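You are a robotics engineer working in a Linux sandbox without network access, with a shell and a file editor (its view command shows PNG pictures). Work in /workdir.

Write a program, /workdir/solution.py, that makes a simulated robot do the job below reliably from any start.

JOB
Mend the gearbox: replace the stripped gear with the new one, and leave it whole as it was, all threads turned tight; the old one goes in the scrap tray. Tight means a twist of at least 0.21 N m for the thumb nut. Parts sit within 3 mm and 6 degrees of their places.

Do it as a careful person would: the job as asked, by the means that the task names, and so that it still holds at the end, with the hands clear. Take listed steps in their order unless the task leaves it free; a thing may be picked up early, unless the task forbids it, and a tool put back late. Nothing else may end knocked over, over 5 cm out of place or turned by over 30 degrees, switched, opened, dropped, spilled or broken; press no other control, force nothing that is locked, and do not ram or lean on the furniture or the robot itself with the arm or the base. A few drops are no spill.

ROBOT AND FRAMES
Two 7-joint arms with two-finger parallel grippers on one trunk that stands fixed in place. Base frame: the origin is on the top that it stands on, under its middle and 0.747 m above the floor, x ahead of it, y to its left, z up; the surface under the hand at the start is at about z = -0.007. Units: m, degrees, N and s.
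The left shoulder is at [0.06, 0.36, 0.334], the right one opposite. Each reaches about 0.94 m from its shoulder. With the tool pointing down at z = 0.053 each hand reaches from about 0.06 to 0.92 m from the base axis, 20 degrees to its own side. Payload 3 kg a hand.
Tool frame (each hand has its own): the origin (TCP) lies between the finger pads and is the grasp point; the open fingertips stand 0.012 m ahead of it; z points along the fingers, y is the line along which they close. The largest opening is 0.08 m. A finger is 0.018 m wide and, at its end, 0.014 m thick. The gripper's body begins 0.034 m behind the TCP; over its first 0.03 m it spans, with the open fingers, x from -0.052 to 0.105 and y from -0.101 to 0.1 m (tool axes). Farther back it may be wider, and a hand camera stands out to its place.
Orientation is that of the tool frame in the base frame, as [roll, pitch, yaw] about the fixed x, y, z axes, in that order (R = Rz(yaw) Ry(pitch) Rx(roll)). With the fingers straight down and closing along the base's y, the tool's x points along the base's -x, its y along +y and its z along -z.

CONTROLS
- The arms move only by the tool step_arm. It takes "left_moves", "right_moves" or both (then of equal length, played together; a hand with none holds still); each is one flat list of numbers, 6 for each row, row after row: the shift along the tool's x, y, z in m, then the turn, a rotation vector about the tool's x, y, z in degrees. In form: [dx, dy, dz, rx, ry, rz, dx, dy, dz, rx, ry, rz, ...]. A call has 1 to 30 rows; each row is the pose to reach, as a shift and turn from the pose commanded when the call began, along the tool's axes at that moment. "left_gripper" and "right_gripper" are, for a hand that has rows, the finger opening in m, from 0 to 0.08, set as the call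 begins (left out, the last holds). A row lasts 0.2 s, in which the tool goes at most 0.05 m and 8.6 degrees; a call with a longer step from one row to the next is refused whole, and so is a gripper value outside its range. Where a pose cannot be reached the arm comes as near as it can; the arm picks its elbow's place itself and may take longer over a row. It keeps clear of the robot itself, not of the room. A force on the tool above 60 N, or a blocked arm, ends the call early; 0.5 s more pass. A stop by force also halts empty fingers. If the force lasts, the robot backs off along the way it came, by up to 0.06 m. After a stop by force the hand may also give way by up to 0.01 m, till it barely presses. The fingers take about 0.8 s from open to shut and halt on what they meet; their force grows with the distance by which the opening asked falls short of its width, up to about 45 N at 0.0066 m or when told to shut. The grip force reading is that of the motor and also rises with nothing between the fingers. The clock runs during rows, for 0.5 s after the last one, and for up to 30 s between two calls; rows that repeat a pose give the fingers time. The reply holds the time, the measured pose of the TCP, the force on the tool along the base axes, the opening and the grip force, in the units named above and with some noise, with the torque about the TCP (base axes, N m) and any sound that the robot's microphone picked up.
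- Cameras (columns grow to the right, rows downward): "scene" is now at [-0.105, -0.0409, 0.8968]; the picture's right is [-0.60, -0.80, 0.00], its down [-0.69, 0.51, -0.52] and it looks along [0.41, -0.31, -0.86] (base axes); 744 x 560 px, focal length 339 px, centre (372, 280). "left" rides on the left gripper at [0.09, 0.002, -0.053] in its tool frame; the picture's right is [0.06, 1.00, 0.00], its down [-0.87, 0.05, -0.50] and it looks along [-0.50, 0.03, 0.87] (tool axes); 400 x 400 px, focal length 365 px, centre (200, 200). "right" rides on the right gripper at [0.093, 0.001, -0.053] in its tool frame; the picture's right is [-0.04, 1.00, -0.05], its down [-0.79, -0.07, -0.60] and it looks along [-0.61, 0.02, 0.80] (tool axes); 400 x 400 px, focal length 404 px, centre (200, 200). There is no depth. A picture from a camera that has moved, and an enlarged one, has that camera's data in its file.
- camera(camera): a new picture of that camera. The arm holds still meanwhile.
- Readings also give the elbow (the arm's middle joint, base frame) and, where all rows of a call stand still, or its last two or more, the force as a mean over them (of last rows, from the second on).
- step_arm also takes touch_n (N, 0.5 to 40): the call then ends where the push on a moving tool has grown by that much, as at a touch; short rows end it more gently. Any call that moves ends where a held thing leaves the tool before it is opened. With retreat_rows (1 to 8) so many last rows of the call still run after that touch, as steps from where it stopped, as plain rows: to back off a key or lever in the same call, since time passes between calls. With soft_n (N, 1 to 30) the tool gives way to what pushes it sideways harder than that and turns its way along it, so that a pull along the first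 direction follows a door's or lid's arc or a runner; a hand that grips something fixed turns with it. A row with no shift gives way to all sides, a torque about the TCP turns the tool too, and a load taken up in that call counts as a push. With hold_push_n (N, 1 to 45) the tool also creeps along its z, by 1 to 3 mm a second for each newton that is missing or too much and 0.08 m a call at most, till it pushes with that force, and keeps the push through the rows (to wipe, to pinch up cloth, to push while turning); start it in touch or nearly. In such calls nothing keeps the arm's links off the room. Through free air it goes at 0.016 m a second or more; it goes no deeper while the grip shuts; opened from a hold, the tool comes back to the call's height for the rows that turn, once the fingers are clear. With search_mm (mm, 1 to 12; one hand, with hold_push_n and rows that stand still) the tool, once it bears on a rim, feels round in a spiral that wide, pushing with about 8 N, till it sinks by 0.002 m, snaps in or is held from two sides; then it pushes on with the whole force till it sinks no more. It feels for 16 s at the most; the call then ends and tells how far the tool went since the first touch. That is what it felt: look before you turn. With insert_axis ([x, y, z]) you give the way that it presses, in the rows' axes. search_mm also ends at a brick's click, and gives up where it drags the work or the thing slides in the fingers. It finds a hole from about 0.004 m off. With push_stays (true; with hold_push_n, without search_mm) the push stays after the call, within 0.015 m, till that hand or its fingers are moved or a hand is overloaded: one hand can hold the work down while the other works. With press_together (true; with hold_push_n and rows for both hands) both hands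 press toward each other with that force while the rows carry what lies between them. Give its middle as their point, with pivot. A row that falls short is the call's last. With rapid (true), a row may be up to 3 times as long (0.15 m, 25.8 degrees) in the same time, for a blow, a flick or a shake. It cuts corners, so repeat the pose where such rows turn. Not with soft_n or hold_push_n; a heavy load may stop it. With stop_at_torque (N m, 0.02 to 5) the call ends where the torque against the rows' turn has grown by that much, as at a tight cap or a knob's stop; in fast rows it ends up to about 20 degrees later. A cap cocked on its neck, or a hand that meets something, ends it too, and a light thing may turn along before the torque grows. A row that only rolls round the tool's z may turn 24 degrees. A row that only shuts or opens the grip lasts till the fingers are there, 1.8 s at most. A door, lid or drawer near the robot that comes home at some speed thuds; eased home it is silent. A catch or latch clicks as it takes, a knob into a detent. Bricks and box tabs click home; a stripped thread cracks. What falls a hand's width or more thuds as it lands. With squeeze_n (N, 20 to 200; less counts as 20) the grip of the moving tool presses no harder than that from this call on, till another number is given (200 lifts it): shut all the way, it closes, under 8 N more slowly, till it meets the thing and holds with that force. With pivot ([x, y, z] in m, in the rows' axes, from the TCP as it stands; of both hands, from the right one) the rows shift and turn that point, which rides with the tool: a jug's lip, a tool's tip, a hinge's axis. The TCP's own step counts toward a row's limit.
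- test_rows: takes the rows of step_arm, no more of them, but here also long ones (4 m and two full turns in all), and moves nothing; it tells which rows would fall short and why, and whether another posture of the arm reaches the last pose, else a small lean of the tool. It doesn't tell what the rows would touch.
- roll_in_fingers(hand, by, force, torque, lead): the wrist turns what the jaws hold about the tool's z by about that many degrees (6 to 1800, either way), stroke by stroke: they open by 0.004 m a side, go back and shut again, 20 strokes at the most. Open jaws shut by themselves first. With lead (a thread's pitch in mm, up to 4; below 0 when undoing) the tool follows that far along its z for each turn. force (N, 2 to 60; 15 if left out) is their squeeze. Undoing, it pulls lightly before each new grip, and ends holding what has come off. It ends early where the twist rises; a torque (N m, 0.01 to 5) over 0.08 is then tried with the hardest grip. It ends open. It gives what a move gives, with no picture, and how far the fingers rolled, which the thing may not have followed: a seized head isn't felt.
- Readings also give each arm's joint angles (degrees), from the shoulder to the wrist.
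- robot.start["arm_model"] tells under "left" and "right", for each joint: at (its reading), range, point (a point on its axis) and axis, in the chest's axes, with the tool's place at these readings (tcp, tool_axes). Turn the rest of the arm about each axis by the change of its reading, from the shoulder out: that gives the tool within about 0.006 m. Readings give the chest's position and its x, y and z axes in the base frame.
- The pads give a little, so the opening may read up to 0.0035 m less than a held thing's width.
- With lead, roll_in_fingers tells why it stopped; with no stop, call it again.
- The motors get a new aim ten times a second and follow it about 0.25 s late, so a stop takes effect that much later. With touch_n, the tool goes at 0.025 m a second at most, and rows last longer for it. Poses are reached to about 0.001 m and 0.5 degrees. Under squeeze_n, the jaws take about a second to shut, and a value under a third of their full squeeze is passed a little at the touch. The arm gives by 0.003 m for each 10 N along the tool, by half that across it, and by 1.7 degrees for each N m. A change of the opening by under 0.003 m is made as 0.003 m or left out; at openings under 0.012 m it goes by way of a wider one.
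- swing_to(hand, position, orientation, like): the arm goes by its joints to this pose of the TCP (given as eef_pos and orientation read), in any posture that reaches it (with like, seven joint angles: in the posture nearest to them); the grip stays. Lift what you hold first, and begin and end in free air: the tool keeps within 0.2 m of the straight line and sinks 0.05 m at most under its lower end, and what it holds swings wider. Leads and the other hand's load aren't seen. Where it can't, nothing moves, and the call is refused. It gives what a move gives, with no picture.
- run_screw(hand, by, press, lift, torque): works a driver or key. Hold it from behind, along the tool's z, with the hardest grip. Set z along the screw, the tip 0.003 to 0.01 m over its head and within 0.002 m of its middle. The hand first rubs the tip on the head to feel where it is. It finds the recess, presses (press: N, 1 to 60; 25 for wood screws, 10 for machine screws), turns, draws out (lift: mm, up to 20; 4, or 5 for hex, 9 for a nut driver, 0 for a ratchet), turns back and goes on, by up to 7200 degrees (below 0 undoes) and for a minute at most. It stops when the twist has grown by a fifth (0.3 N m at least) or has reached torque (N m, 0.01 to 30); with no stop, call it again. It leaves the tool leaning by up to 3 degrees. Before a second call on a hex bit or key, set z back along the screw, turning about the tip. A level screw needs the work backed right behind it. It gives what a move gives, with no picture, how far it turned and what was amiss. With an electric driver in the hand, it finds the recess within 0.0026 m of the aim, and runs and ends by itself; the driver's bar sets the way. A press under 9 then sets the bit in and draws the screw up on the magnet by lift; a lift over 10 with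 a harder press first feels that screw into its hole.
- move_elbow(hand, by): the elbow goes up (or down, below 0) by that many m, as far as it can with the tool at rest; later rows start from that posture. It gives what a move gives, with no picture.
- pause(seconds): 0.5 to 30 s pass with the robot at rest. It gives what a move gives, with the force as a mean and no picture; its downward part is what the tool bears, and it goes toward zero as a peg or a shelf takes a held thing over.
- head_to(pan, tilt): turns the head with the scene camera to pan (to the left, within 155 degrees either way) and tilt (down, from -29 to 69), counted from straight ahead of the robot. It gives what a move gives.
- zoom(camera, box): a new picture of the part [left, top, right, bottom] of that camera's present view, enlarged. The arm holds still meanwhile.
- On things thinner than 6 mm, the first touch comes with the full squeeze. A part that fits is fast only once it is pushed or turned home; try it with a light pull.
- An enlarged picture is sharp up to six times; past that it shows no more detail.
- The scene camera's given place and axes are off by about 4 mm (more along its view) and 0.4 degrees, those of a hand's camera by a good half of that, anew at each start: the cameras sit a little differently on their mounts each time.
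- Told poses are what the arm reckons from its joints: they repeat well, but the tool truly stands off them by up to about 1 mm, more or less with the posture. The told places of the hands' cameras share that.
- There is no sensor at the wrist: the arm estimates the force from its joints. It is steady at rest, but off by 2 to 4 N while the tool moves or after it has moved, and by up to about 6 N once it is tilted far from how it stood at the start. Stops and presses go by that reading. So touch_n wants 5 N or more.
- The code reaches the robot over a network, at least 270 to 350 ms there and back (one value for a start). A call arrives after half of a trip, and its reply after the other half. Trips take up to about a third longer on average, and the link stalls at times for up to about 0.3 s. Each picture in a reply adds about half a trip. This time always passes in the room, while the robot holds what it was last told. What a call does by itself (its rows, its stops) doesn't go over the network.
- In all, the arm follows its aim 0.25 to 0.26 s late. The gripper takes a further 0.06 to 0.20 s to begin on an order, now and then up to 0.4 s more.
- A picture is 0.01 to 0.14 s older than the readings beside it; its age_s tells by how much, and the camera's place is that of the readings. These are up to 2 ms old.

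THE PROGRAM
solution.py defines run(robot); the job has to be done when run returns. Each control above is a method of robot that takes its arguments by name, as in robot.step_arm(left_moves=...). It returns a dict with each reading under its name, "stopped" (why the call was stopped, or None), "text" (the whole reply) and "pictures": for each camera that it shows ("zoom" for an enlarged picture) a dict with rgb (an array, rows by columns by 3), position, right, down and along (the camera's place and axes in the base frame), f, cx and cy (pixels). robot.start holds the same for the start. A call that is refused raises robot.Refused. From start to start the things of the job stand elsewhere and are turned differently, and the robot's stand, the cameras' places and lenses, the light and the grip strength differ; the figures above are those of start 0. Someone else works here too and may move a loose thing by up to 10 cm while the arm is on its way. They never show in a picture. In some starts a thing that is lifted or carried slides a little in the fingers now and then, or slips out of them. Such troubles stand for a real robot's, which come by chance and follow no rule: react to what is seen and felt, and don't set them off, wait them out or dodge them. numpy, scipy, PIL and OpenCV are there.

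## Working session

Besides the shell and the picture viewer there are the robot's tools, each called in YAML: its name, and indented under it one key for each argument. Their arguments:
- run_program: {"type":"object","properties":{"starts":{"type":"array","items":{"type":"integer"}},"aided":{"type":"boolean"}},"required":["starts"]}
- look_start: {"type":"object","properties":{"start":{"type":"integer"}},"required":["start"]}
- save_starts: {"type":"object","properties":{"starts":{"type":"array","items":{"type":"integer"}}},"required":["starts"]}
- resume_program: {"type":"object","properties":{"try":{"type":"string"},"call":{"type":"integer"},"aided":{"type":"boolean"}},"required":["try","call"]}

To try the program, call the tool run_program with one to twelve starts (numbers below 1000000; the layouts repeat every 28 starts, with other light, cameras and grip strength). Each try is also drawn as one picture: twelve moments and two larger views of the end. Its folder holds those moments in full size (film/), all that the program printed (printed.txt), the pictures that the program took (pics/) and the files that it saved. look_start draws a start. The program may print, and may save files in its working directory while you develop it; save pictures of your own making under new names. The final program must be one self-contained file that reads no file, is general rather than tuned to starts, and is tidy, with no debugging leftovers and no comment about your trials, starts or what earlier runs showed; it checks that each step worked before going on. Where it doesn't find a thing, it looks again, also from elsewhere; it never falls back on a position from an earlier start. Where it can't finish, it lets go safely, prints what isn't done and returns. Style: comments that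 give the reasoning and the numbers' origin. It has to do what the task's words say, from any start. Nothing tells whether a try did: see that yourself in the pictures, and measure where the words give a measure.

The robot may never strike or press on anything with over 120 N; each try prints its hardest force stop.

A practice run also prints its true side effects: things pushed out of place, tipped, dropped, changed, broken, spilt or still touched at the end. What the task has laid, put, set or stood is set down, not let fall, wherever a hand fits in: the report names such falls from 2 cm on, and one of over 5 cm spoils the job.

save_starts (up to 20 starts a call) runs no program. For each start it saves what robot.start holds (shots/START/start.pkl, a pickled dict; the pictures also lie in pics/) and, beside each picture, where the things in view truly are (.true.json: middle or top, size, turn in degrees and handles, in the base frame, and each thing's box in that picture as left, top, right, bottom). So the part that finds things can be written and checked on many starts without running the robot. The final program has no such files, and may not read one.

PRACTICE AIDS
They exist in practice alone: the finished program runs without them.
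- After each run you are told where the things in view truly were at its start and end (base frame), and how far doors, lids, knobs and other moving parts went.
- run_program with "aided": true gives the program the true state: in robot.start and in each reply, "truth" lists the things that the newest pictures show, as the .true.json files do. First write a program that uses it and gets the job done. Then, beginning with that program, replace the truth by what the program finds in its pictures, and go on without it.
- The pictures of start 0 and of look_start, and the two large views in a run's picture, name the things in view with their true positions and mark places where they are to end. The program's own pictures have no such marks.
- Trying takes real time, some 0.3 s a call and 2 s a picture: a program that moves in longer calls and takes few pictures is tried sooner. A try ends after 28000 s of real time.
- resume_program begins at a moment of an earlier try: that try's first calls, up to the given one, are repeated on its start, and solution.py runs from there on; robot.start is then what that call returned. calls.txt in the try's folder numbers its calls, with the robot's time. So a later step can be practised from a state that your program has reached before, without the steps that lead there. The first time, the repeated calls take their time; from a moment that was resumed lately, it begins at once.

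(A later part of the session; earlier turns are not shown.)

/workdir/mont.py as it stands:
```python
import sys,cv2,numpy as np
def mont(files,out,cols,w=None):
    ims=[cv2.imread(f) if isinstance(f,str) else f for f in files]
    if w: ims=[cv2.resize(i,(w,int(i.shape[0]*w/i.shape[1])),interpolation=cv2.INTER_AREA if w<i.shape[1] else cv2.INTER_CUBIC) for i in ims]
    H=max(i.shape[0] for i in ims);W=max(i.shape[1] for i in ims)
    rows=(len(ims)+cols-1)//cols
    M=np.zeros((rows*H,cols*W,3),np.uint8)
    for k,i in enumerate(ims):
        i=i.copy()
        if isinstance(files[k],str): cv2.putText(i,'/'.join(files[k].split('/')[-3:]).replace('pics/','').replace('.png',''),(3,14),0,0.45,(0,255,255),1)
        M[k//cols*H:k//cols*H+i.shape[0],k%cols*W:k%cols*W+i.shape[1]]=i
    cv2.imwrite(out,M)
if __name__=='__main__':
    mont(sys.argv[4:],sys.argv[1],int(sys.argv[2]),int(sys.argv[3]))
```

run_program:
  starts: [28,29,30,31,32,33,34,35,36,37,38,41]
  aided: true

```text
start 28: the program ran to its end; ended at 24 s after 17 calls; force stops 0; side effects: none; picture: runs/014_start28/film.png
truly, at the start (base frame, m): gearbox housing middle [0.312, -0.27, 0.042], turned -84.0 degrees; step gear middle [0.31, -0.254, 0.047], turned -84.0 degrees; new gear middle [0.269, -0.564, 0.004], turned 178.0 degrees; gear bridge middle [0.312, -0.27, 0.071], turned -84.0 degrees; thumb nut middle [0.304, -0.191, 0.086], turned -84.0 degrees; thumb nut middle [0.32, -0.35, 0.086], turned -84.0 degrees; stripped gear middle [0.314, -0.293, 0.052], turned -84.0 degrees; scrap tray top [0.42, -0.518, -0.003], turned -79.0 degrees; gearbox leaflet middle [0.612, -0.315, 0.131], turned -82.0 degrees; scrap tray middle [0.42, -0.518, 0.007], turned -79.0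 degrees
truly, at the end (base frame, m): gearbox housing middle [0.312, -0.27, 0.042], turned -84.0 degrees; step gear middle [0.31, -0.254, 0.047], turned -84.0 degrees; new gear middle [0.269, -0.564, 0.004], turned 178.0 degrees; gear bridge middle [0.312, -0.27, 0.071], turned -84.0 degrees; thumb nut middle [0.304, -0.191, 0.086], turned -84.0 degrees; thumb nut middle [0.32, -0.35, 0.086], turned -84.0 degrees; stripped gear middle [0.314, -0.293, 0.052], turned -84.0 degrees; scrap tray top [0.42, -0.518, -0.003], turned -79.0 degrees; motor pinion middle [0.307, -0.22, 0.036], turned to -0.0 degrees (shut 0.0, open 360.0); gearbox leaflet middle [0.612, -0.315, 0.131], turned -82.0 degrees; scrap tray middle [0.42, -0.518, 0.007], turned -79.0 degrees
truly, parts that move: motor pinion turns from 0 (shut) to 360 (open) degrees: -0 at the start, -0 to -0 on the way, -0 at the end

start 29: the program ran to its end; ended at 27 s after 17 calls; force stops 0; side effects: none; picture: runs/014_start29/film.png
truly, at the start (base frame, m): gearbox housing middle [0.232, -0.221, 0.044], turned -164.0 degrees; step gear middle [0.246, -0.217, 0.049], turned -164.0 degrees; new gear middle [0.377, -0.169, 0.009], turned -55.0 degrees; gear bridge middle [0.232, -0.221, 0.071], turned -164.0 degrees; thumb nut middle [0.303, -0.201, 0.084], turned -164.0 degrees; thumb nut middle [0.161, -0.241, 0.086], turned 107.0 degrees; stripped gear middle [0.212, -0.226, 0.054], turned -164.0 degrees; scrap tray top [0.522, -0.417, 0.002], turned -63.0 degrees; gearbox leaflet middle [0.585, -0.063, 0.139], turned -81.0 degrees; scrap tray middle [0.522, -0.417, 0.012], turned -63.0 degrees
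truly, at the end (base frame, m): gearbox housing middle [0.232, -0.221, 0.044], turned -164.0 degrees; step gear middle [0.246, -0.217, 0.049], turned -164.0 degrees; new gear middle [0.377, -0.169, 0.009], turned -55.0 degrees; gear bridge middle [0.232, -0.221, 0.071], turned -164.0 degrees; thumb nut middle [0.303, -0.201, 0.084], turned -164.0 degrees; thumb nut middle [0.161, -0.241, 0.086], turned 107.0 degrees; stripped gear middle [0.212, -0.226, 0.054], turned -164.0 degrees; gearbox leaflet middle [0.585, -0.063, 0.139], turned -81.0 degrees
truly, parts that move: motor pinion turns from 0 (shut) to 360 (open) degrees: -0 at the start, -0 to -0 on the way, -0 at the end

start 30: the program ran to its end; ended at 21 s after 15 calls; force stops 0; side effects: none; picture: runs/014_start30/film.png
truly, at the start (base frame, m): gearbox housing middle [0.279, 0.199, 0.049], turned 35.0 degrees; step gear middle [0.266, 0.19, 0.054], turned 35.0 degrees; new gear middle [0.481, 0.365, 0.011], turned -62.0 degrees; gear bridge middle [0.279, 0.199, 0.078], turned 35.0 degrees; thumb nut middle [0.214, 0.153, 0.095], turned -172.0 degrees; thumb nut middle [0.345, 0.245, 0.093], turned 35.0 degrees; stripped gear middle [0.298, 0.212, 0.059], turned 35.0 degrees; scrap tray top [0.6, 0.584, 0.004], turned 57.0 degrees; gearbox leaflet middle [0.261, 0.613, 0.136], turned 43.0 degrees; scrap tray middle [0.6, 0.584, 0.014], turned 57.0 degrees
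truly, at the end (base frame, m): gearbox housing middle [0.279, 0.199, 0.049], turned 35.0 degrees; step gear middle [0.266, 0.19, 0.054], turned 35.0 degrees; new gear middle [0.481, 0.365, 0.011], turned -62.0 degrees; gear bridge middle [0.279, 0.199, 0.078], turned 35.0 degrees; thumb nut middle [0.214, 0.153, 0.095], turned -172.0 degrees; thumb nut middle [0.345, 0.245, 0.093], turned 35.0 degrees; stripped gear middle [0.298, 0.212, 0.059], turned 35.0 degrees; scrap tray top [0.6, 0.584, 0.004], turned 57.0 degrees

start 31: the program ran to its end; ended at 26 s after 17 calls; force stops 0; side effects: none; picture: runs/014_start31/film.png
truly, at the start (base frame, m): gearbox housing middle [0.167, 0.012, 0.046], turned -86.0 degrees; step gear middle [0.166, 0.028, 0.051], turned -86.0 degrees; new gear middle [0.43, -0.182, 0.009], turned 97.0 degrees; gear bridge middle [0.167, 0.012, 0.075], turned -86.0 degrees; thumb nut middle [0.161, 0.09, 0.09], turned -148.0 degrees; thumb nut middle [0.172, -0.065, 0.09], turned 127.0 degrees; stripped gear middle [0.168, -0.009, 0.056], turned -86.0 degrees; scrap tray top [0.231, -0.265, 0.002], turned -99.0 degrees; gearbox leaflet middle [0.574, -0.186, 0.129], turned -93.0 degrees; scrap tray middle [0.231, -0.265, 0.012], turned -99.0 degrees
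truly, at the end (base frame, m): gearbox housing middle [0.167, 0.012, 0.046], turned -86.0 degrees; step gear middle [0.166, 0.028, 0.051], turned -86.0 degrees; gear bridge middle [0.167, 0.012, 0.075], turned -86.0 degrees; thumb nut middle [0.161, 0.09, 0.09], turned -148.0 degrees; thumb nut middle [0.172, -0.065, 0.09], turned 127.0 degrees; stripped gear middle [0.168, -0.009, 0.056], turned -86.0 degrees; scrap tray top [0.231, -0.265, 0.002], turned -99.0 degrees; motor pinion middle [0.163, 0.061, 0.04], turned to 0.0 degrees (shut 0.0, open 360.0); scrap tray middle [0.231, -0.265, 0.012], turned -99.0 degrees
truly, parts that move: motor pinion turns from 0 (shut) to 360 (open) degrees: 0 at the start, 0 to 0 on the way, 0 at the end

start 32: the program ran to its end; ended at 26 s after 16 calls; force stops 0; side effects: none; picture: runs/014_start32/film.png
truly, at the start (base frame, m): gearbox housing middle [0.289, 0.188, 0.042], turned -144.0 degrees; step gear middle [0.301, 0.196, 0.047], turned -144.0 degrees; new gear middle [0.253, -0.04, 0.007], turned 134.0 degrees; gear bridge middle [0.289, 0.188, 0.069], turned -144.0 degrees; thumb nut middle [0.349, 0.231, 0.084], turned 173.0 degrees; thumb nut middle [0.229, 0.144, 0.084], turned -161.0 degrees; stripped gear middle [0.272, 0.176, 0.052], turned -144.0 degrees; scrap tray top [0.179, -0.207, 0.0], turned 26.0 degrees; gearbox leaflet middle [0.534, 0.107, 0.127], turned -80.0 degrees
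truly, at the end (base frame, m): gearbox housing middle [0.289, 0.188, 0.042], turned -144.0 degrees; step gear middle [0.301, 0.196, 0.047], turned -144.0 degrees; new gear middle [0.253, -0.04, 0.007], turned 134.0 degrees; gear bridge middle [0.289, 0.188, 0.069], turned -144.0 degrees; thumb nut middle [0.349, 0.231, 0.084], turned 173.0 degrees; thumb nut middle [0.229, 0.144, 0.084], turned -161.0 degrees; stripped gear middle [0.272, 0.176, 0.052], turned -144.0 degrees; scrap tray top [0.179, -0.207, 0.0], turned 26.0 degrees; gearbox leaflet middle [0.534, 0.107, 0.127], turned -80.0 degrees; motor pinion middle [0.327, 0.215, 0.037], turned to 0.0 degrees (shut 0.0, open 360.0)
truly, parts that move: motor pinion turns from 0 (shut) to 360 (open) degrees: 0 at the start, 0 to 0 on the way, 0 at the end
CRASH

start 33: the program ran to its end; ended at 27 s after 17 calls; force stops 0; side effects: none; picture: runs/014_start33/film.png
truly, at the start (base frame, m): gearbox housing middle [0.377, -0.363, 0.041], turned -94.0 degrees; step gear middle [0.378, -0.348, 0.047], turned -94.0 degrees; gear bridge middle [0.377, -0.363, 0.07], turned -94.0 degrees; thumb nut middle [0.383, -0.285, 0.085], turned -94.0 degrees; thumb nut middle [0.371, -0.442, 0.086], turned -86.0 degrees; stripped gear middle [0.375, -0.385, 0.052], turned -94.0 degrees; scrap tray top [0.423, -0.655, -0.003], turned 161.0 degrees; scrap tray middle [0.423, -0.655, 0.007], turned 161.0 degrees; motor pinion middle [0.38, -0.314, 0.035], turned to 0.0 degrees (shut 0.0, open 360.0); gearbox leaflet middle [0.647, -0.418, 0.133], turned -84.0 degrees
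truly, at the end (base frame, m): gearbox housing middle [0.377, -0.363, 0.041], turned -94.0 degrees; step gear middle [0.378, -0.348, 0.047], turned -94.0 degrees; new gear middle [0.222, -0.575, 0.004], turned 87.0 degrees; gear bridge middle [0.377, -0.363, 0.07], turned -94.0 degrees; thumb nut middle [0.383, -0.285, 0.085], turned -94.0 degrees; thumb nut middle [0.371, -0.442, 0.086], turned -86.0 degrees; stripped gear middle [0.375, -0.385, 0.052], turned -94.0 degrees; scrap tray top [0.423, -0.655, -0.003], turned 161.0 degrees; motor pinion middle [0.38, -0.314, 0.035], turned to 0.0 degrees (shut 0.0, open 360.0); gearbox leaflet middle [0.647, -0.418, 0.133], turned -84.0 degrees; scrap tray middle [0.423, -0.655, 0.007], turned 161.0 degrees
truly, parts that move: motor pinion turns from 0 (shut) to 360 (open) degrees: 0 at the start, 0 to 0 on the way, 0 at the end

start 34: the program ran to its end; ended at 28 s after 16 calls; force stops 0; side effects: none; picture: runs/014_start34/film.png
truly, at the start (base frame, m): gearbox housing middle [0.215, 0.199, 0.036], turned -70.0 degrees; step gear middle [0.21, 0.213, 0.041], turned -70.0 degrees; new gear middle [0.289, 0.03, 0.001], turned -4.0 degrees; gear bridge middle [0.215, 0.199, 0.063], turned -70.0 degrees; thumb nut middle [0.189, 0.268, 0.079], turned -116.0 degrees; thumb nut middle [0.241, 0.13, 0.079], turned 177.0 degrees; stripped gear middle [0.222, 0.18, 0.046], turned -70.0 degrees; scrap tray top [0.268, -0.11, -0.005], turned -30.0 degrees; gearbox leaflet middle [0.483, 0.274, 0.122], turned -73.0 degrees; scrap tray middle [0.268, -0.11, 0.005], turned -30.0 degrees
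truly, at the end (base frame, m): gearbox housing middle [0.215, 0.199, 0.036], turned -70.0 degrees; step gear middle [0.21, 0.213, 0.041], turned -70.0 degrees; new gear middle [0.289, 0.03, 0.001], turned -4.0 degrees; gear bridge middle [0.215, 0.199, 0.063], turned -70.0 degrees; thumb nut middle [0.189, 0.268, 0.079], turned -116.0 degrees; thumb nut middle [0.241, 0.13, 0.079], turned 177.0 degrees; stripped gear middle [0.222, 0.18, 0.046], turned -70.0 degrees; scrap tray top [0.268, -0.11, -0.005], turned -30.0 degrees; gearbox leaflet middle [0.483, 0.274, 0.122], turned -73.0 degrees; motor pinion middle [0.199, 0.242, 0.031], turned to 0.0 degrees (shut 0.0, open 360.0); scrap tray middle [0.268, -0.11, 0.005], turned -30.0 degrees
truly, parts that move: motor pinion turns from 0 (shut) to 360 (open) degrees: 0 at the start, 0 to 0 on the way, 0 at the end
CRASH

start 35: the program ran to its end; ended at 27 s after 17 calls; force stops 0; side effects: none; picture: runs/014_start35/film.png
truly, at the start (base frame, m): gearbox housing middle [0.265, -0.357, 0.044], turned -155.0 degrees; step gear middle [0.279, -0.351, 0.049], turned -155.0 degrees; new gear middle [0.342, -0.505, 0.007], turned 144.0 degrees; gear bridge middle [0.265, -0.357, 0.072], turned -155.0 degrees; thumb nut middle [0.334, -0.325, 0.086], turned 80.0 degrees; stripped gear middle [0.246, -0.366, 0.054], turned -155.0 degrees; gearbox leaflet middle [0.583, -0.268, 0.121], turned -89.0 degrees; control board middle [0.271, 0.262, 0.007], turned -52.0 degrees; wheel motor middle [0.334, 0.314, 0.022], turned -89.0 degrees
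truly, at the end (base frame, m): gearbox housing middle [0.265, -0.357, 0.044], turned -155.0 degrees; step gear middle [0.279, -0.351, 0.049], turned -155.0 degrees; new gear middle [0.342, -0.505, 0.007], turned 144.0 degrees; gear bridge middle [0.265, -0.357, 0.072], turned -155.0 degrees; thumb nut middle [0.334, -0.325, 0.086], turned 80.0 degrees; thumb nut middle [0.197, -0.389, 0.085], turned -155.0 degrees; stripped gear middle [0.246, -0.366, 0.054], turned -155.0 degrees; scrap tray top [0.363, -0.631, 0.001], turned -85.0 degrees; motor pinion middle [0.309, -0.337, 0.038], turned to -0.0 degrees (shut 0.0, open 360.0); gearbox leaflet middle [0.583, -0.268, 0.121], turned -89.0 degrees; scrap tray middle [0.363, -0.631, 0.011], turned -85.0 degrees
truly, parts that move: motor pinion turns from 0 (shut) to 360 (open) degrees: -0 at the start, -0 to -0 on the way, -0 at the end

start 36: the program ran to its end; ended at 27 s after 17 calls; force stops 0; side effects: none; picture: runs/014_start36/film.png
truly, at the start (base frame, m): gearbox housing middle [0.318, -0.329, 0.043], turned -84.0 degrees; step gear middle [0.317, -0.314, 0.048], turned -84.0 degrees; new gear middle [0.282, -0.551, 0.007], turned -152.0 degrees; gear bridge middle [0.318, -0.329, 0.07], turned -84.0 degrees; thumb nut middle [0.31, -0.255, 0.085], turned 145.0 degrees; thumb nut middle [0.326, -0.404, 0.085], turned 127.0 degrees; stripped gear middle [0.321, -0.35, 0.053], turned -84.0 degrees; scrap tray top [0.332, -0.692, 0.0], turned -55.0 degrees; gearbox leaflet middle [0.586, -0.493, 0.136], turned -85.0 degrees; scrap tray middle [0.332, -0.692, 0.01], turned -55.0 degrees; junior robot leaflet middle [0.557, 0.384, 0.136], turned -75.0 degrees
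truly, at the end (base frame, m): gearbox housing middle [0.318, -0.329, 0.043], turned -84.0 degrees; step gear middle [0.317, -0.314, 0.048], turned -84.0 degrees; new gear middle [0.282, -0.551, 0.007], turned -152.0 degrees; gear bridge middle [0.318, -0.329, 0.07], turned -84.0 degrees; thumb nut middle [0.31, -0.255, 0.085], turned 145.0 degrees; thumb nut middle [0.326, -0.404, 0.085], turned 127.0 degrees; stripped gear middle [0.321, -0.35, 0.053], turned -84.0 degrees; scrap tray top [0.332, -0.692, 0.0], turned -55.0 degrees; gearbox leaflet middle [0.586, -0.493, 0.136], turned -85.0 degrees

start 37: the program ran to its end; ended at 28 s after 17 calls; force stops 0; side effects: none; picture: runs/014_start37/film.png
truly, at the start (base frame, m): gearbox housing middle [0.45, -0.339, 0.041], turned -104.0 degrees; step gear middle [0.454, -0.324, 0.046], turned -104.0 degrees; new gear middle [0.327, -0.538, 0.004], turned 104.0 degrees; gear bridge middle [0.45, -0.339, 0.069], turned -104.0 degrees; thumb nut middle [0.469, -0.264, 0.084], turned 173.0 degrees; thumb nut middle [0.432, -0.414, 0.084], turned -176.0 degrees; stripped gear middle [0.445, -0.36, 0.051], turned -104.0 degrees; scrap tray top [0.503, -0.549, -0.003], turned -79.0 degrees; gearbox leaflet middle [0.63, -0.18, 0.126], turned -80.0 degrees; scrap tray middle [0.503, -0.549, 0.007], turned -79.0 degrees
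truly, at the end (base frame, m): gearbox housing middle [0.45, -0.339, 0.041], turned -104.0 degrees; step gear middle [0.454, -0.324, 0.046], turned -104.0 degrees; new gear middle [0.327, -0.538, 0.004], turned 104.0 degrees; gear bridge middle [0.45, -0.339, 0.069], turned -104.0 degrees; thumb nut middle [0.469, -0.264, 0.084], turned 173.0 degrees; thumb nut middle [0.432, -0.414, 0.084], turned -176.0 degrees; stripped gear middle [0.445, -0.36, 0.051], turned -104.0 degrees; scrap tray top [0.503, -0.549, -0.003], turned -79.0 degrees; gearbox leaflet middle [0.63, -0.18, 0.126], turned -80.0 degrees; scrap tray middle [0.503, -0.549, 0.007], turned -79.0 degrees
truly, parts that move: motor pinion turns from 0 (shut) to 360 (open) degrees: 0 at the start, 0 to 0 on the way, 0 at the end

start 38: the program ran to its end; ended at 26 s after 17 calls; force stops 0; side effects: none; picture: runs/014_start38/film.png
truly, at the start (base frame, m): gearbox housing middle [0.185, -0.039, 0.042], turned -83.0 degrees; step gear middle [0.183, -0.025, 0.047], turned -83.0 degrees; new gear middle [0.351, -0.087, 0.006], turned -71.0 degrees; gear bridge middle [0.185, -0.039, 0.069], turned -83.0 degrees; thumb nut middle [0.176, 0.034, 0.084], turned -118.0 degrees; thumb nut middle [0.194, -0.113, 0.082], turned -83.0 degrees; stripped gear middle [0.188, -0.06, 0.051], turned -83.0 degrees; scrap tray top [0.275, -0.3, 0.0], turned -14.0 degrees; gearbox leaflet middle [0.588, -0.073, 0.134], turned -96.0 degrees; scrap tray middle [0.275, -0.3, 0.011], turned -14.0 degrees
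truly, at the end (base frame, m): gearbox housing middle [0.185, -0.039, 0.042], turned -83.0 degrees; step gear middle [0.183, -0.025, 0.047], turned -83.0 degrees; new gear middle [0.351, -0.087, 0.006], turned -71.0 degrees; gear bridge middle [0.185, -0.039, 0.069], turned -83.0 degrees; thumb nut middle [0.176, 0.034, 0.084], turned -118.0 degrees; thumb nut middle [0.194, -0.113, 0.082], turned -83.0 degrees; stripped gear middle [0.188, -0.06, 0.051], turned -83.0 degrees; scrap tray top [0.275, -0.3, 0.0], turned -14.0 degrees; scrap tray middle [0.275, -0.3, 0.011], turned -14.0 degrees; gearbox leaflet middle [0.588, -0.073, 0.134], turned -96.0 degrees
truly, parts that move: motor pinion turns from 0 (shut) to 360 (open) degrees: 0 at the start, 0 to 0 on the way, 0 at the end

start 41: the program ran to its end; ended at 27 s after 17 calls; force stops 0; side effects: none; picture: runs/014_start41/film.png
truly, at the start (base frame, m): gearbox housing middle [0.281, -0.274, 0.045], turned -50.0 degrees; step gear middle [0.271, -0.262, 0.05], turned -50.0 degrees; new gear middle [0.411, -0.208, 0.007], turned -179.0 degrees; gear bridge middle [0.281, -0.274, 0.074], turned -50.0 degrees; thumb nut middle [0.23, -0.213, 0.089], turned -50.0 degrees; thumb nut middle [0.332, -0.336, 0.089], turned -50.0 degrees; stripped gear middle [0.295, -0.291, 0.055], turned -50.0 degrees; scrap tray top [0.29, -0.488, 0.0], turned -106.0 degrees; gearbox leaflet middle [0.592, -0.14, 0.137], turned -92.0 degrees; scrap tray middle [0.29, -0.488, 0.011], turned -106.0 degrees
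truly, at the end (base frame, m): gearbox housing middle [0.281, -0.274, 0.045], turned -50.0 degrees; step gear middle [0.271, -0.262, 0.05], turned -50.0 degrees; new gear middle [0.411, -0.208, 0.007], turned -179.0 degrees; gear bridge middle [0.281, -0.274, 0.074], turned -50.0 degrees; thumb nut middle [0.23, -0.213, 0.089], turned -50.0 degrees; thumb nut middle [0.332, -0.336, 0.089], turned -50.0 degrees; stripped gear middle [0.295, -0.291, 0.055], turned -50.0 degrees; scrap tray top [0.29, -0.488, 0.0], turned -106.0 degrees; gearbox leaflet middle [0.592, -0.14, 0.137], turned -92.0 degrees; scrap tray middle [0.29, -0.488, 0.011], turned -106.0 degrees
```

run_program:
  starts: [42,43,45,46,48,49,51,52,53,54,55]
  aided: true

```text
start 42: the program ran to its end; ended at 27 s after 17 calls; force stops 0; side effects: none; picture: runs/015_start42/film.png
truly, at the start (base frame, m): gearbox housing middle [0.222, -0.203, 0.045], turned -49.0 degrees; step gear middle [0.211, -0.19, 0.05], turned -49.0 degrees; new gear middle [0.264, -0.435, 0.006], turned 43.0 degrees; gear bridge middle [0.222, -0.203, 0.075], turned -49.0 degrees; thumb nut middle [0.169, -0.141, 0.092], turned -31.0 degrees; thumb nut middle [0.276, -0.265, 0.092], turned 118.0 degrees; stripped gear middle [0.237, -0.22, 0.056], turned -49.0 degrees; gearbox leaflet middle [0.534, -0.405, 0.132], turned -96.0 degrees; scrap tray middle [0.196, -0.599, 0.008], turned -119.0 degrees
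truly, at the end (base frame, m): gearbox housing middle [0.222, -0.203, 0.045], turned -49.0 degrees; step gear middle [0.211, -0.19, 0.05], turned -49.0 degrees; new gear middle [0.264, -0.435, 0.006], turned 43.0 degrees; gear bridge middle [0.222, -0.203, 0.075], turned -49.0 degrees; thumb nut middle [0.169, -0.141, 0.092], turned -31.0 degrees; thumb nut middle [0.276, -0.265, 0.092], turned 118.0 degrees; stripped gear middle [0.237, -0.22, 0.056], turned -49.0 degrees; gearbox leaflet middle [0.534, -0.405, 0.132], turned -96.0 degrees
truly, parts that move: motor pinion turns from 0 (shut) to 360 (open) degrees: 0 at the start, 0 to 0 on the way, 0 at the end

start 43: the program ran to its end; ended at 24 s after 17 calls; force stops 0; side effects: none; picture: runs/015_start43/film.png
truly, at the start (base frame, m): gearbox housing middle [0.397, -0.326, 0.039], turned -35.0 degrees; step gear middle [0.385, -0.317, 0.044], turned -35.0 degrees; new gear middle [0.34, -0.707, 0.003], turned 70.0 degrees; gear bridge middle [0.397, -0.326, 0.067], turned -35.0 degrees; thumb nut middle [0.336, -0.283, 0.081], turned 142.0 degrees; thumb nut middle [0.459, -0.37, 0.081], turned 77.0 degrees; stripped gear middle [0.415, -0.338, 0.049], turned -35.0 degrees; scrap tray top [0.433, -0.656, -0.004], turned 138.0 degrees; gearbox leaflet middle [0.65, -0.552, 0.13], turned -87.0 degrees; motor pinion middle [0.359, -0.299, 0.033], turned to 0.0 degrees (shut 0.0, open 360.0); scrap tray middle [0.433, -0.656, 0.006], turned 138.0 degrees; wheel motor middle [0.325, 0.181, 0.018], turned -86.0 degrees
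truly, at the end (base frame, m): gearbox housing middle [0.397, -0.326, 0.039], turned -35.0 degrees; step gear middle [0.385, -0.317, 0.044], turned -35.0 degrees; new gear middle [0.34, -0.707, 0.003], turned 70.0 degrees; gear bridge middle [0.397, -0.326, 0.067], turned -35.0 degrees; thumb nut middle [0.336, -0.283, 0.081], turned 142.0 degrees; thumb nut middle [0.459, -0.37, 0.081], turned 77.0 degrees; stripped gear middle [0.415, -0.338, 0.049], turned -35.0 degrees; scrap tray top [0.433, -0.656, -0.004], turned 138.0 degrees; gearbox leaflet middle [0.65, -0.552, 0.13], turned -87.0 degrees
truly, parts that move: motor pinion turns from 0 (shut) to 360 (open) degrees: 0 at the start, 0 to 0 on the way, 0 at the end

start 45: the program ran to its end; ended at 27 s after 17 calls; force stops 0; side effects: none; picture: runs/015_start45/film.png
truly, at the start (base frame, m): gearbox housing middle [0.169, -0.165, 0.041], turned -47.0 degrees; step gear middle [0.159, -0.154, 0.046], turned -47.0 degrees; new gear middle [0.338, -0.241, 0.006], turned 177.0 degrees; gear bridge middle [0.169, -0.165, 0.068], turned -47.0 degrees; thumb nut middle [0.119, -0.112, 0.082], turned 75.0 degrees; thumb nut middle [0.22, -0.218, 0.084], turned -72.0 degrees; stripped gear middle [0.183, -0.18, 0.051], turned -47.0 degrees; scrap tray top [0.346, -0.371, 0.0], turned -71.0 degrees; gearbox leaflet middle [0.551, 0.007, 0.133], turned -89.0 degrees; scrap tray middle [0.346, -0.371, 0.01], turned -71.0 degrees
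truly, at the end (base frame, m): gearbox housing middle [0.169, -0.165, 0.041], turned -47.0 degrees; step gear middle [0.159, -0.154, 0.046], turned -47.0 degrees; new gear middle [0.338, -0.241, 0.006], turned 177.0 degrees; gear bridge middle [0.169, -0.165, 0.068], turned -47.0 degrees; thumb nut middle [0.119, -0.112, 0.082], turned 75.0 degrees; thumb nut middle [0.22, -0.218, 0.084], turned -72.0 degrees; stripped gear middle [0.183, -0.18, 0.051], turned -47.0 degrees; scrap tray middle [0.346, -0.371, 0.01], turned -71.0 degrees; gearbox leaflet middle [0.551, 0.007, 0.133], turned -89.0 degrees

start 46: the program ran to its end; ended at 29 s after 17 calls; force stops 0; side effects: none; picture: runs/015_start46/film.png
truly, at the start (base frame, m): gearbox housing middle [0.115, -0.175, 0.042], turned -111.0 degrees; step gear middle [0.12, -0.161, 0.047], turned -111.0 degrees; new gear middle [0.401, -0.213, 0.008], turned -18.0 degrees; gear bridge middle [0.115, -0.175, 0.069], turned -111.0 degrees; thumb nut middle [0.141, -0.108, 0.083], turned 37.0 degrees; thumb nut middle [0.089, -0.243, 0.084], turned 34.0 degrees; stripped gear middle [0.108, -0.194, 0.052], turned -111.0 degrees; scrap tray top [0.374, -0.423, 0.001], turned 156.0 degrees; gearbox leaflet middle [0.582, -0.156, 0.128], turned -98.0 degrees; scrap tray middle [0.374, -0.423, 0.011], turned 156.0 degrees
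truly, at the end (base frame, m): gearbox housing middle [0.115, -0.175, 0.042], turned -111.0 degrees; step gear middle [0.12, -0.161, 0.047], turned -111.0 degrees; gear bridge middle [0.115, -0.175, 0.069], turned -111.0 degrees; thumb nut middle [0.141, -0.108, 0.083], turned 37.0 degrees; thumb nut middle [0.089, -0.243, 0.084], turned 34.0 degrees; stripped gear middle [0.108, -0.194, 0.052], turned -111.0 degrees; scrap tray top [0.374, -0.423, 0.001], turned 156.0 degrees
truly, parts that move: motor pinion turns from 0 (shut) to 360 (open) degrees: 0 at the start, 0 to 0 on the way, 0 at the end

start 48: the program ran to its end; ended at 26 s after 17 calls; force stops 0; side effects: none; picture: runs/015_start48/film.png
truly, at the start (base frame, m): gearbox housing middle [0.368, -0.321, 0.043], turned -114.0 degrees; step gear middle [0.374, -0.307, 0.047], turned -114.0 degrees; new gear middle [0.354, -0.546, 0.008], turned 30.0 degrees; gear bridge middle [0.368, -0.321, 0.069], turned -114.0 degrees; thumb nut middle [0.397, -0.254, 0.084], turned -13.0 degrees; thumb nut middle [0.339, -0.387, 0.082], turned -114.0 degrees; stripped gear middle [0.36, -0.339, 0.052], turned -114.0 degrees; gearbox leaflet middle [0.572, -0.427, 0.139], turned -97.0 degrees; motor pinion middle [0.387, -0.279, 0.037], turned to 0.0 degrees (shut 0.0, open 360.0); wheel motor middle [0.371, 0.233, 0.023], turned -97.0 degrees; junior robot leaflet middle [0.646, 0.36, 0.139], turned -97.0 degrees
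truly, at the end (base frame, m): gearbox housing middle [0.368, -0.321, 0.043], turned -114.0 degrees; step gear middle [0.374, -0.307, 0.047], turned -114.0 degrees; new gear middle [0.354, -0.546, 0.008], turned 30.0 degrees; gear bridge middle [0.368, -0.321, 0.069], turned -114.0 degrees; thumb nut middle [0.397, -0.254, 0.084], turned -13.0 degrees; thumb nut middle [0.339, -0.387, 0.082], turned -114.0 degrees; stripped gear middle [0.36, -0.339, 0.052], turned -114.0 degrees; motor pinion middle [0.387, -0.279, 0.037], turned to 0.0 degrees (shut 0.0, open 360.0); gearbox leaflet middle [0.572, -0.427, 0.139], turned -97.0 degrees
truly, parts that move: motor pinion turns from 0 (shut) to 360 (open) degrees: 0 at the start, 0 to 0 on the way, 0 at the end

start 49: the program ran to its end; ended at 27 s after 17 calls; force stops 0; side effects: none; picture: runs/015_start49/film.png
truly, at the start (base frame, m): gearbox housing middle [0.358, -0.312, 0.04], turned -99.0 degrees; step gear middle [0.36, -0.297, 0.045], turned -99.0 degrees; gear bridge middle [0.358, -0.312, 0.066], turned -99.0 degrees; thumb nut middle [0.369, -0.241, 0.08], turned -99.0 degrees; thumb nut middle [0.347, -0.382, 0.08], turned -99.0 degrees; stripped gear middle [0.355, -0.331, 0.049], turned -99.0 degrees; gearbox leaflet middle [0.548, -0.526, 0.13], turned -94.0 degrees; scrap tray middle [0.282, -0.678, 0.009], turned -75.0 degrees; wheel motor middle [0.323, 0.163, 0.021], turned -94.0 degrees; control board middle [0.264, 0.056, 0.005], turned -113.0 degrees; motor pinion middle [0.365, -0.267, 0.034], turned to -0.0 degrees (shut 0.0, open 360.0); junior robot leaflet middle [0.569, 0.342, 0.13], turned -99.0 degrees
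truly, at the end (base frame, m): gearbox housing middle [0.358, -0.312, 0.04], turned -99.0 degrees; step gear middle [0.36, -0.297, 0.045], turned -99.0 degrees; new gear middle [0.199, -0.582, 0.005], turned -95.0 degrees; gear bridge middle [0.358, -0.312, 0.066], turned -99.0 degrees; thumb nut middle [0.369, -0.241, 0.08], turned -99.0 degrees; thumb nut middle [0.347, -0.382, 0.08], turned -99.0 degrees; stripped gear middle [0.355, -0.331, 0.049], turned -99.0 degrees; scrap tray top [0.282, -0.678, -0.001], turned -75.0 degrees; motor pinion middle [0.365, -0.267, 0.034], turned to -0.0 degrees (shut 0.0, open 360.0); gearbox leaflet middle [0.548, -0.526, 0.13], turned -94.0 degrees
truly, parts that move: motor pinion turns from 0 (shut) to 360 (open) degrees: -0 at the start, -0 to -0 on the way, -0 at the end

start 51: the program ran to its end; ended at 25 s after 17 calls; force stops 0; side effects: none; picture: runs/015_start51/film.png
truly, at the start (base frame, m): gearbox housing middle [0.331, -0.28, 0.048], turned -79.0 degrees; step gear middle [0.328, -0.264, 0.053], turned -79.0 degrees; new gear middle [0.333, -0.428, 0.01], turned -144.0 degrees; gear bridge middle [0.331, -0.28, 0.077], turned -79.0 degrees; thumb nut middle [0.317, -0.203, 0.092], turned 11.0 degrees; thumb nut middle [0.345, -0.357, 0.094], turned 151.0 degrees; stripped gear middle [0.335, -0.302, 0.058], turned -79.0 degrees; scrap tray top [0.45, -0.622, 0.004], turned -123.0 degrees; gearbox leaflet middle [0.615, -0.371, 0.13], turned -85.0 degrees; scrap tray middle [0.45, -0.622, 0.013], turned -123.0 degrees
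truly, at the end (base frame, m): gearbox housing middle [0.331, -0.28, 0.048], turned -79.0 degrees; step gear middle [0.328, -0.264, 0.053], turned -79.0 degrees; new gear middle [0.333, -0.428, 0.01], turned -144.0 degrees; gear bridge middle [0.331, -0.28, 0.077], turned -79.0 degrees; thumb nut middle [0.317, -0.203, 0.092], turned 11.0 degrees; thumb nut middle [0.345, -0.357, 0.094], turned 151.0 degrees; stripped gear middle [0.335, -0.302, 0.058], turned -79.0 degrees; scrap tray top [0.45, -0.622, 0.004], turned -123.0 degrees; gearbox leaflet middle [0.615, -0.371, 0.13], turned -85.0 degrees

start 52: the program ran to its end; ended at 27 s after 16 calls; force stops 0; side effects: none; picture: runs/015_start52/film.png
truly, at the start (base frame, m): gearbox housing middle [0.314, 0.251, 0.037], turned -56.0 degrees; step gear middle [0.306, 0.263, 0.042], turned -56.0 degrees; new gear middle [0.311, -0.114, 0.001], turned -122.0 degrees; gear bridge middle [0.314, 0.251, 0.065], turned -56.0 degrees; thumb nut middle [0.273, 0.314, 0.079], turned -56.0 degrees; thumb nut middle [0.356, 0.188, 0.08], turned -120.0 degrees; stripped gear middle [0.326, 0.233, 0.047], turned -56.0 degrees; scrap tray top [0.496, -0.021, -0.006], turned -67.0 degrees; scrap tray middle [0.496, -0.021, 0.004], turned -67.0 degrees; gearbox leaflet middle [0.516, 0.266, 0.117], turned -82.0 degrees; control board middle [0.266, 0.661, 0.0], turned -109.0 degrees
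truly, at the end (base frame, m): gearbox housing middle [0.314, 0.251, 0.037], turned -56.0 degrees; step gear middle [0.306, 0.263, 0.042], turned -56.0 degrees; new gear middle [0.311, -0.114, 0.001], turned -122.0 degrees; gear bridge middle [0.314, 0.251, 0.065], turned -56.0 degrees; thumb nut middle [0.273, 0.314, 0.079], turned -56.0 degrees; thumb nut middle [0.356, 0.188, 0.08], turned -120.0 degrees; stripped gear middle [0.326, 0.233, 0.047], turned -56.0 degrees; scrap tray top [0.496, -0.021, -0.006], turned -67.0 degrees; gearbox leaflet middle [0.516, 0.266, 0.117], turned -82.0 degrees; motor pinion middle [0.288, 0.29, 0.031], turned to -0.0 degrees (shut 0.0, open 360.0); scrap tray middle [0.496, -0.021, 0.004], turned -67.0 degrees
truly, parts that move: motor pinion turns from 0 (shut) to 360 (open) degrees: -0 at the start, -0 to -0 on the way, -0 at the end
CRASH

start 53: the program ran to its end; ended at 27 s after 17 calls; force stops 0; side effects: none; picture: runs/015_start53/film.png
truly, at the start (base frame, m): gearbox housing middle [0.219, -0.322, 0.044], turned -80.0 degrees; step gear middle [0.216, -0.308, 0.049], turned -80.0 degrees; new gear middle [0.296, -0.515, 0.009], turned -20.0 degrees; gear bridge middle [0.219, -0.322, 0.072], turned -80.0 degrees; thumb nut middle [0.207, -0.249, 0.085], turned -80.0 degrees; thumb nut middle [0.231, -0.395, 0.088], turned -40.0 degrees; stripped gear middle [0.222, -0.343, 0.054], turned -80.0 degrees; scrap tray top [0.237, -0.685, 0.002], turned -111.0 degrees; scrap tray middle [0.237, -0.685, 0.012], turned -111.0 degrees
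truly, at the end (base frame, m): gearbox housing middle [0.219, -0.322, 0.044], turned -80.0 degrees; step gear middle [0.216, -0.308, 0.049], turned -80.0 degrees; new gear middle [0.296, -0.515, 0.009], turned -20.0 degrees; gear bridge middle [0.219, -0.322, 0.072], turned -80.0 degrees; thumb nut middle [0.207, -0.249, 0.085], turned -80.0 degrees; thumb nut middle [0.231, -0.395, 0.088], turned -40.0 degrees; stripped gear middle [0.222, -0.343, 0.054], turned -80.0 degrees; gearbox leaflet middle [0.517, -0.513, 0.14], turned -94.0 degrees
truly, parts that move: motor pinion turns from 0 (shut) to 360 (open) degrees: 0 at the start, 0 to 0 on the way, 0 at the end

start 54: the program ran to its end; ended at 26 s after 17 calls; force stops 0; side effects: none; picture: runs/015_start54/film.png
truly, at the start (base frame, m): gearbox housing middle [0.401, -0.275, 0.036], turned -97.0 degrees; step gear middle [0.402, -0.26, 0.041], turned -97.0 degrees; new gear middle [0.218, -0.327, 0.0], turned -16.0 degrees; gear bridge middle [0.401, -0.275, 0.063], turned -97.0 degrees; thumb nut middle [0.41, -0.202, 0.076], turned -97.0 degrees; thumb nut middle [0.391, -0.348, 0.077], turned 37.0 degrees; stripped gear middle [0.398, -0.296, 0.045], turned -97.0 degrees; scrap tray middle [0.24, -0.544, 0.003], turned 8.0 degrees; motor pinion middle [0.406, -0.229, 0.03], turned to 0.0 degrees (shut 0.0, open 360.0); gearbox leaflet middle [0.604, -0.361, 0.123], turned -82.0 degrees
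truly, at the end (base frame, m): gearbox housing middle [0.401, -0.275, 0.036], turned -97.0 degrees; step gear middle [0.402, -0.26, 0.041], turned -97.0 degrees; new gear middle [0.218, -0.327, 0.0], turned -16.0 degrees; gear bridge middle [0.401, -0.275, 0.063], turned -97.0 degrees; thumb nut middle [0.41, -0.202, 0.076], turned -97.0 degrees; thumb nut middle [0.391, -0.348, 0.077], turned 37.0 degrees; stripped gear middle [0.398, -0.296, 0.045], turned -97.0 degrees; motor pinion middle [0.406, -0.229, 0.03], turned to 0.0 degrees (shut 0.0, open 360.0); gearbox leaflet middle [0.604, -0.361, 0.123], turned -82.0 degrees
truly, parts that move: motor pinion turns from 0 (shut) to 360 (open) degrees: 0 at the start, 0 to 0 on the way, 0 at the end

start 55: the program ran to its end; ended at 25 s after 17 calls; force stops 0; side effects: none; picture: runs/015_start55/film.png
truly, at the start (base frame, m): gearbox housing middle [0.353, -0.314, 0.042], turned -93.0 degrees; step gear middle [0.354, -0.3, 0.047], turned -93.0 degrees; new gear middle [0.294, -0.463, 0.008], turned 141.0 degrees; gear bridge middle [0.353, -0.314, 0.068], turned -93.0 degrees; thumb nut middle [0.356, -0.243, 0.083], turned -168.0 degrees; thumb nut middle [0.349, -0.385, 0.081], turned -93.0 degrees; stripped gear middle [0.352, -0.334, 0.051], turned -93.0 degrees; scrap tray top [0.441, -0.635, 0.002], turned -83.0 degrees; scrap tray middle [0.441, -0.635, 0.013], turned -83.0 degrees; gearbox leaflet middle [0.599, -0.211, 0.142], turned -80.0 degrees; control board middle [0.277, 0.211, 0.008], turned -51.0 degrees
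truly, at the end (base frame, m): gearbox housing middle [0.353, -0.314, 0.042], turned -93.0 degrees; step gear middle [0.354, -0.3, 0.047], turned -93.0 degrees; new gear middle [0.294, -0.463, 0.008], turned 141.0 degrees; gear bridge middle [0.353, -0.314, 0.068], turned -93.0 degrees; thumb nut middle [0.356, -0.243, 0.083], turned -168.0 degrees; thumb nut middle [0.349, -0.385, 0.081], turned -93.0 degrees; stripped gear middle [0.352, -0.334, 0.051], turned -93.0 degrees; scrap tray top [0.441, -0.635, 0.002], turned -83.0 degrees; gearbox leaflet middle [0.599, -0.211, 0.142], turned -80.0 degrees; scrap tray middle [0.441, -0.635, 0.013], turned -83.0 degrees
```

```bash
cd /workdir && for r in 014_start32 014_start34 015_start52; do tail -1 runs/$r/trace.txt | rev | cut -c1-210 | rev; done; python3 mont.py v/a.png 10 196 $(for r in runs/014_start{28,31,33,35,36,38,41} runs/015_start{42,43,45,46,49,53,54,55}; do ls $r/pics/*_right.png | tail -4; done)
```

```text
bash: rev: command not found
bash: rev: command not found
bash: rev: command not found
bash: rev: command not found
bash: rev: command not found
bash: rev: command not found
```

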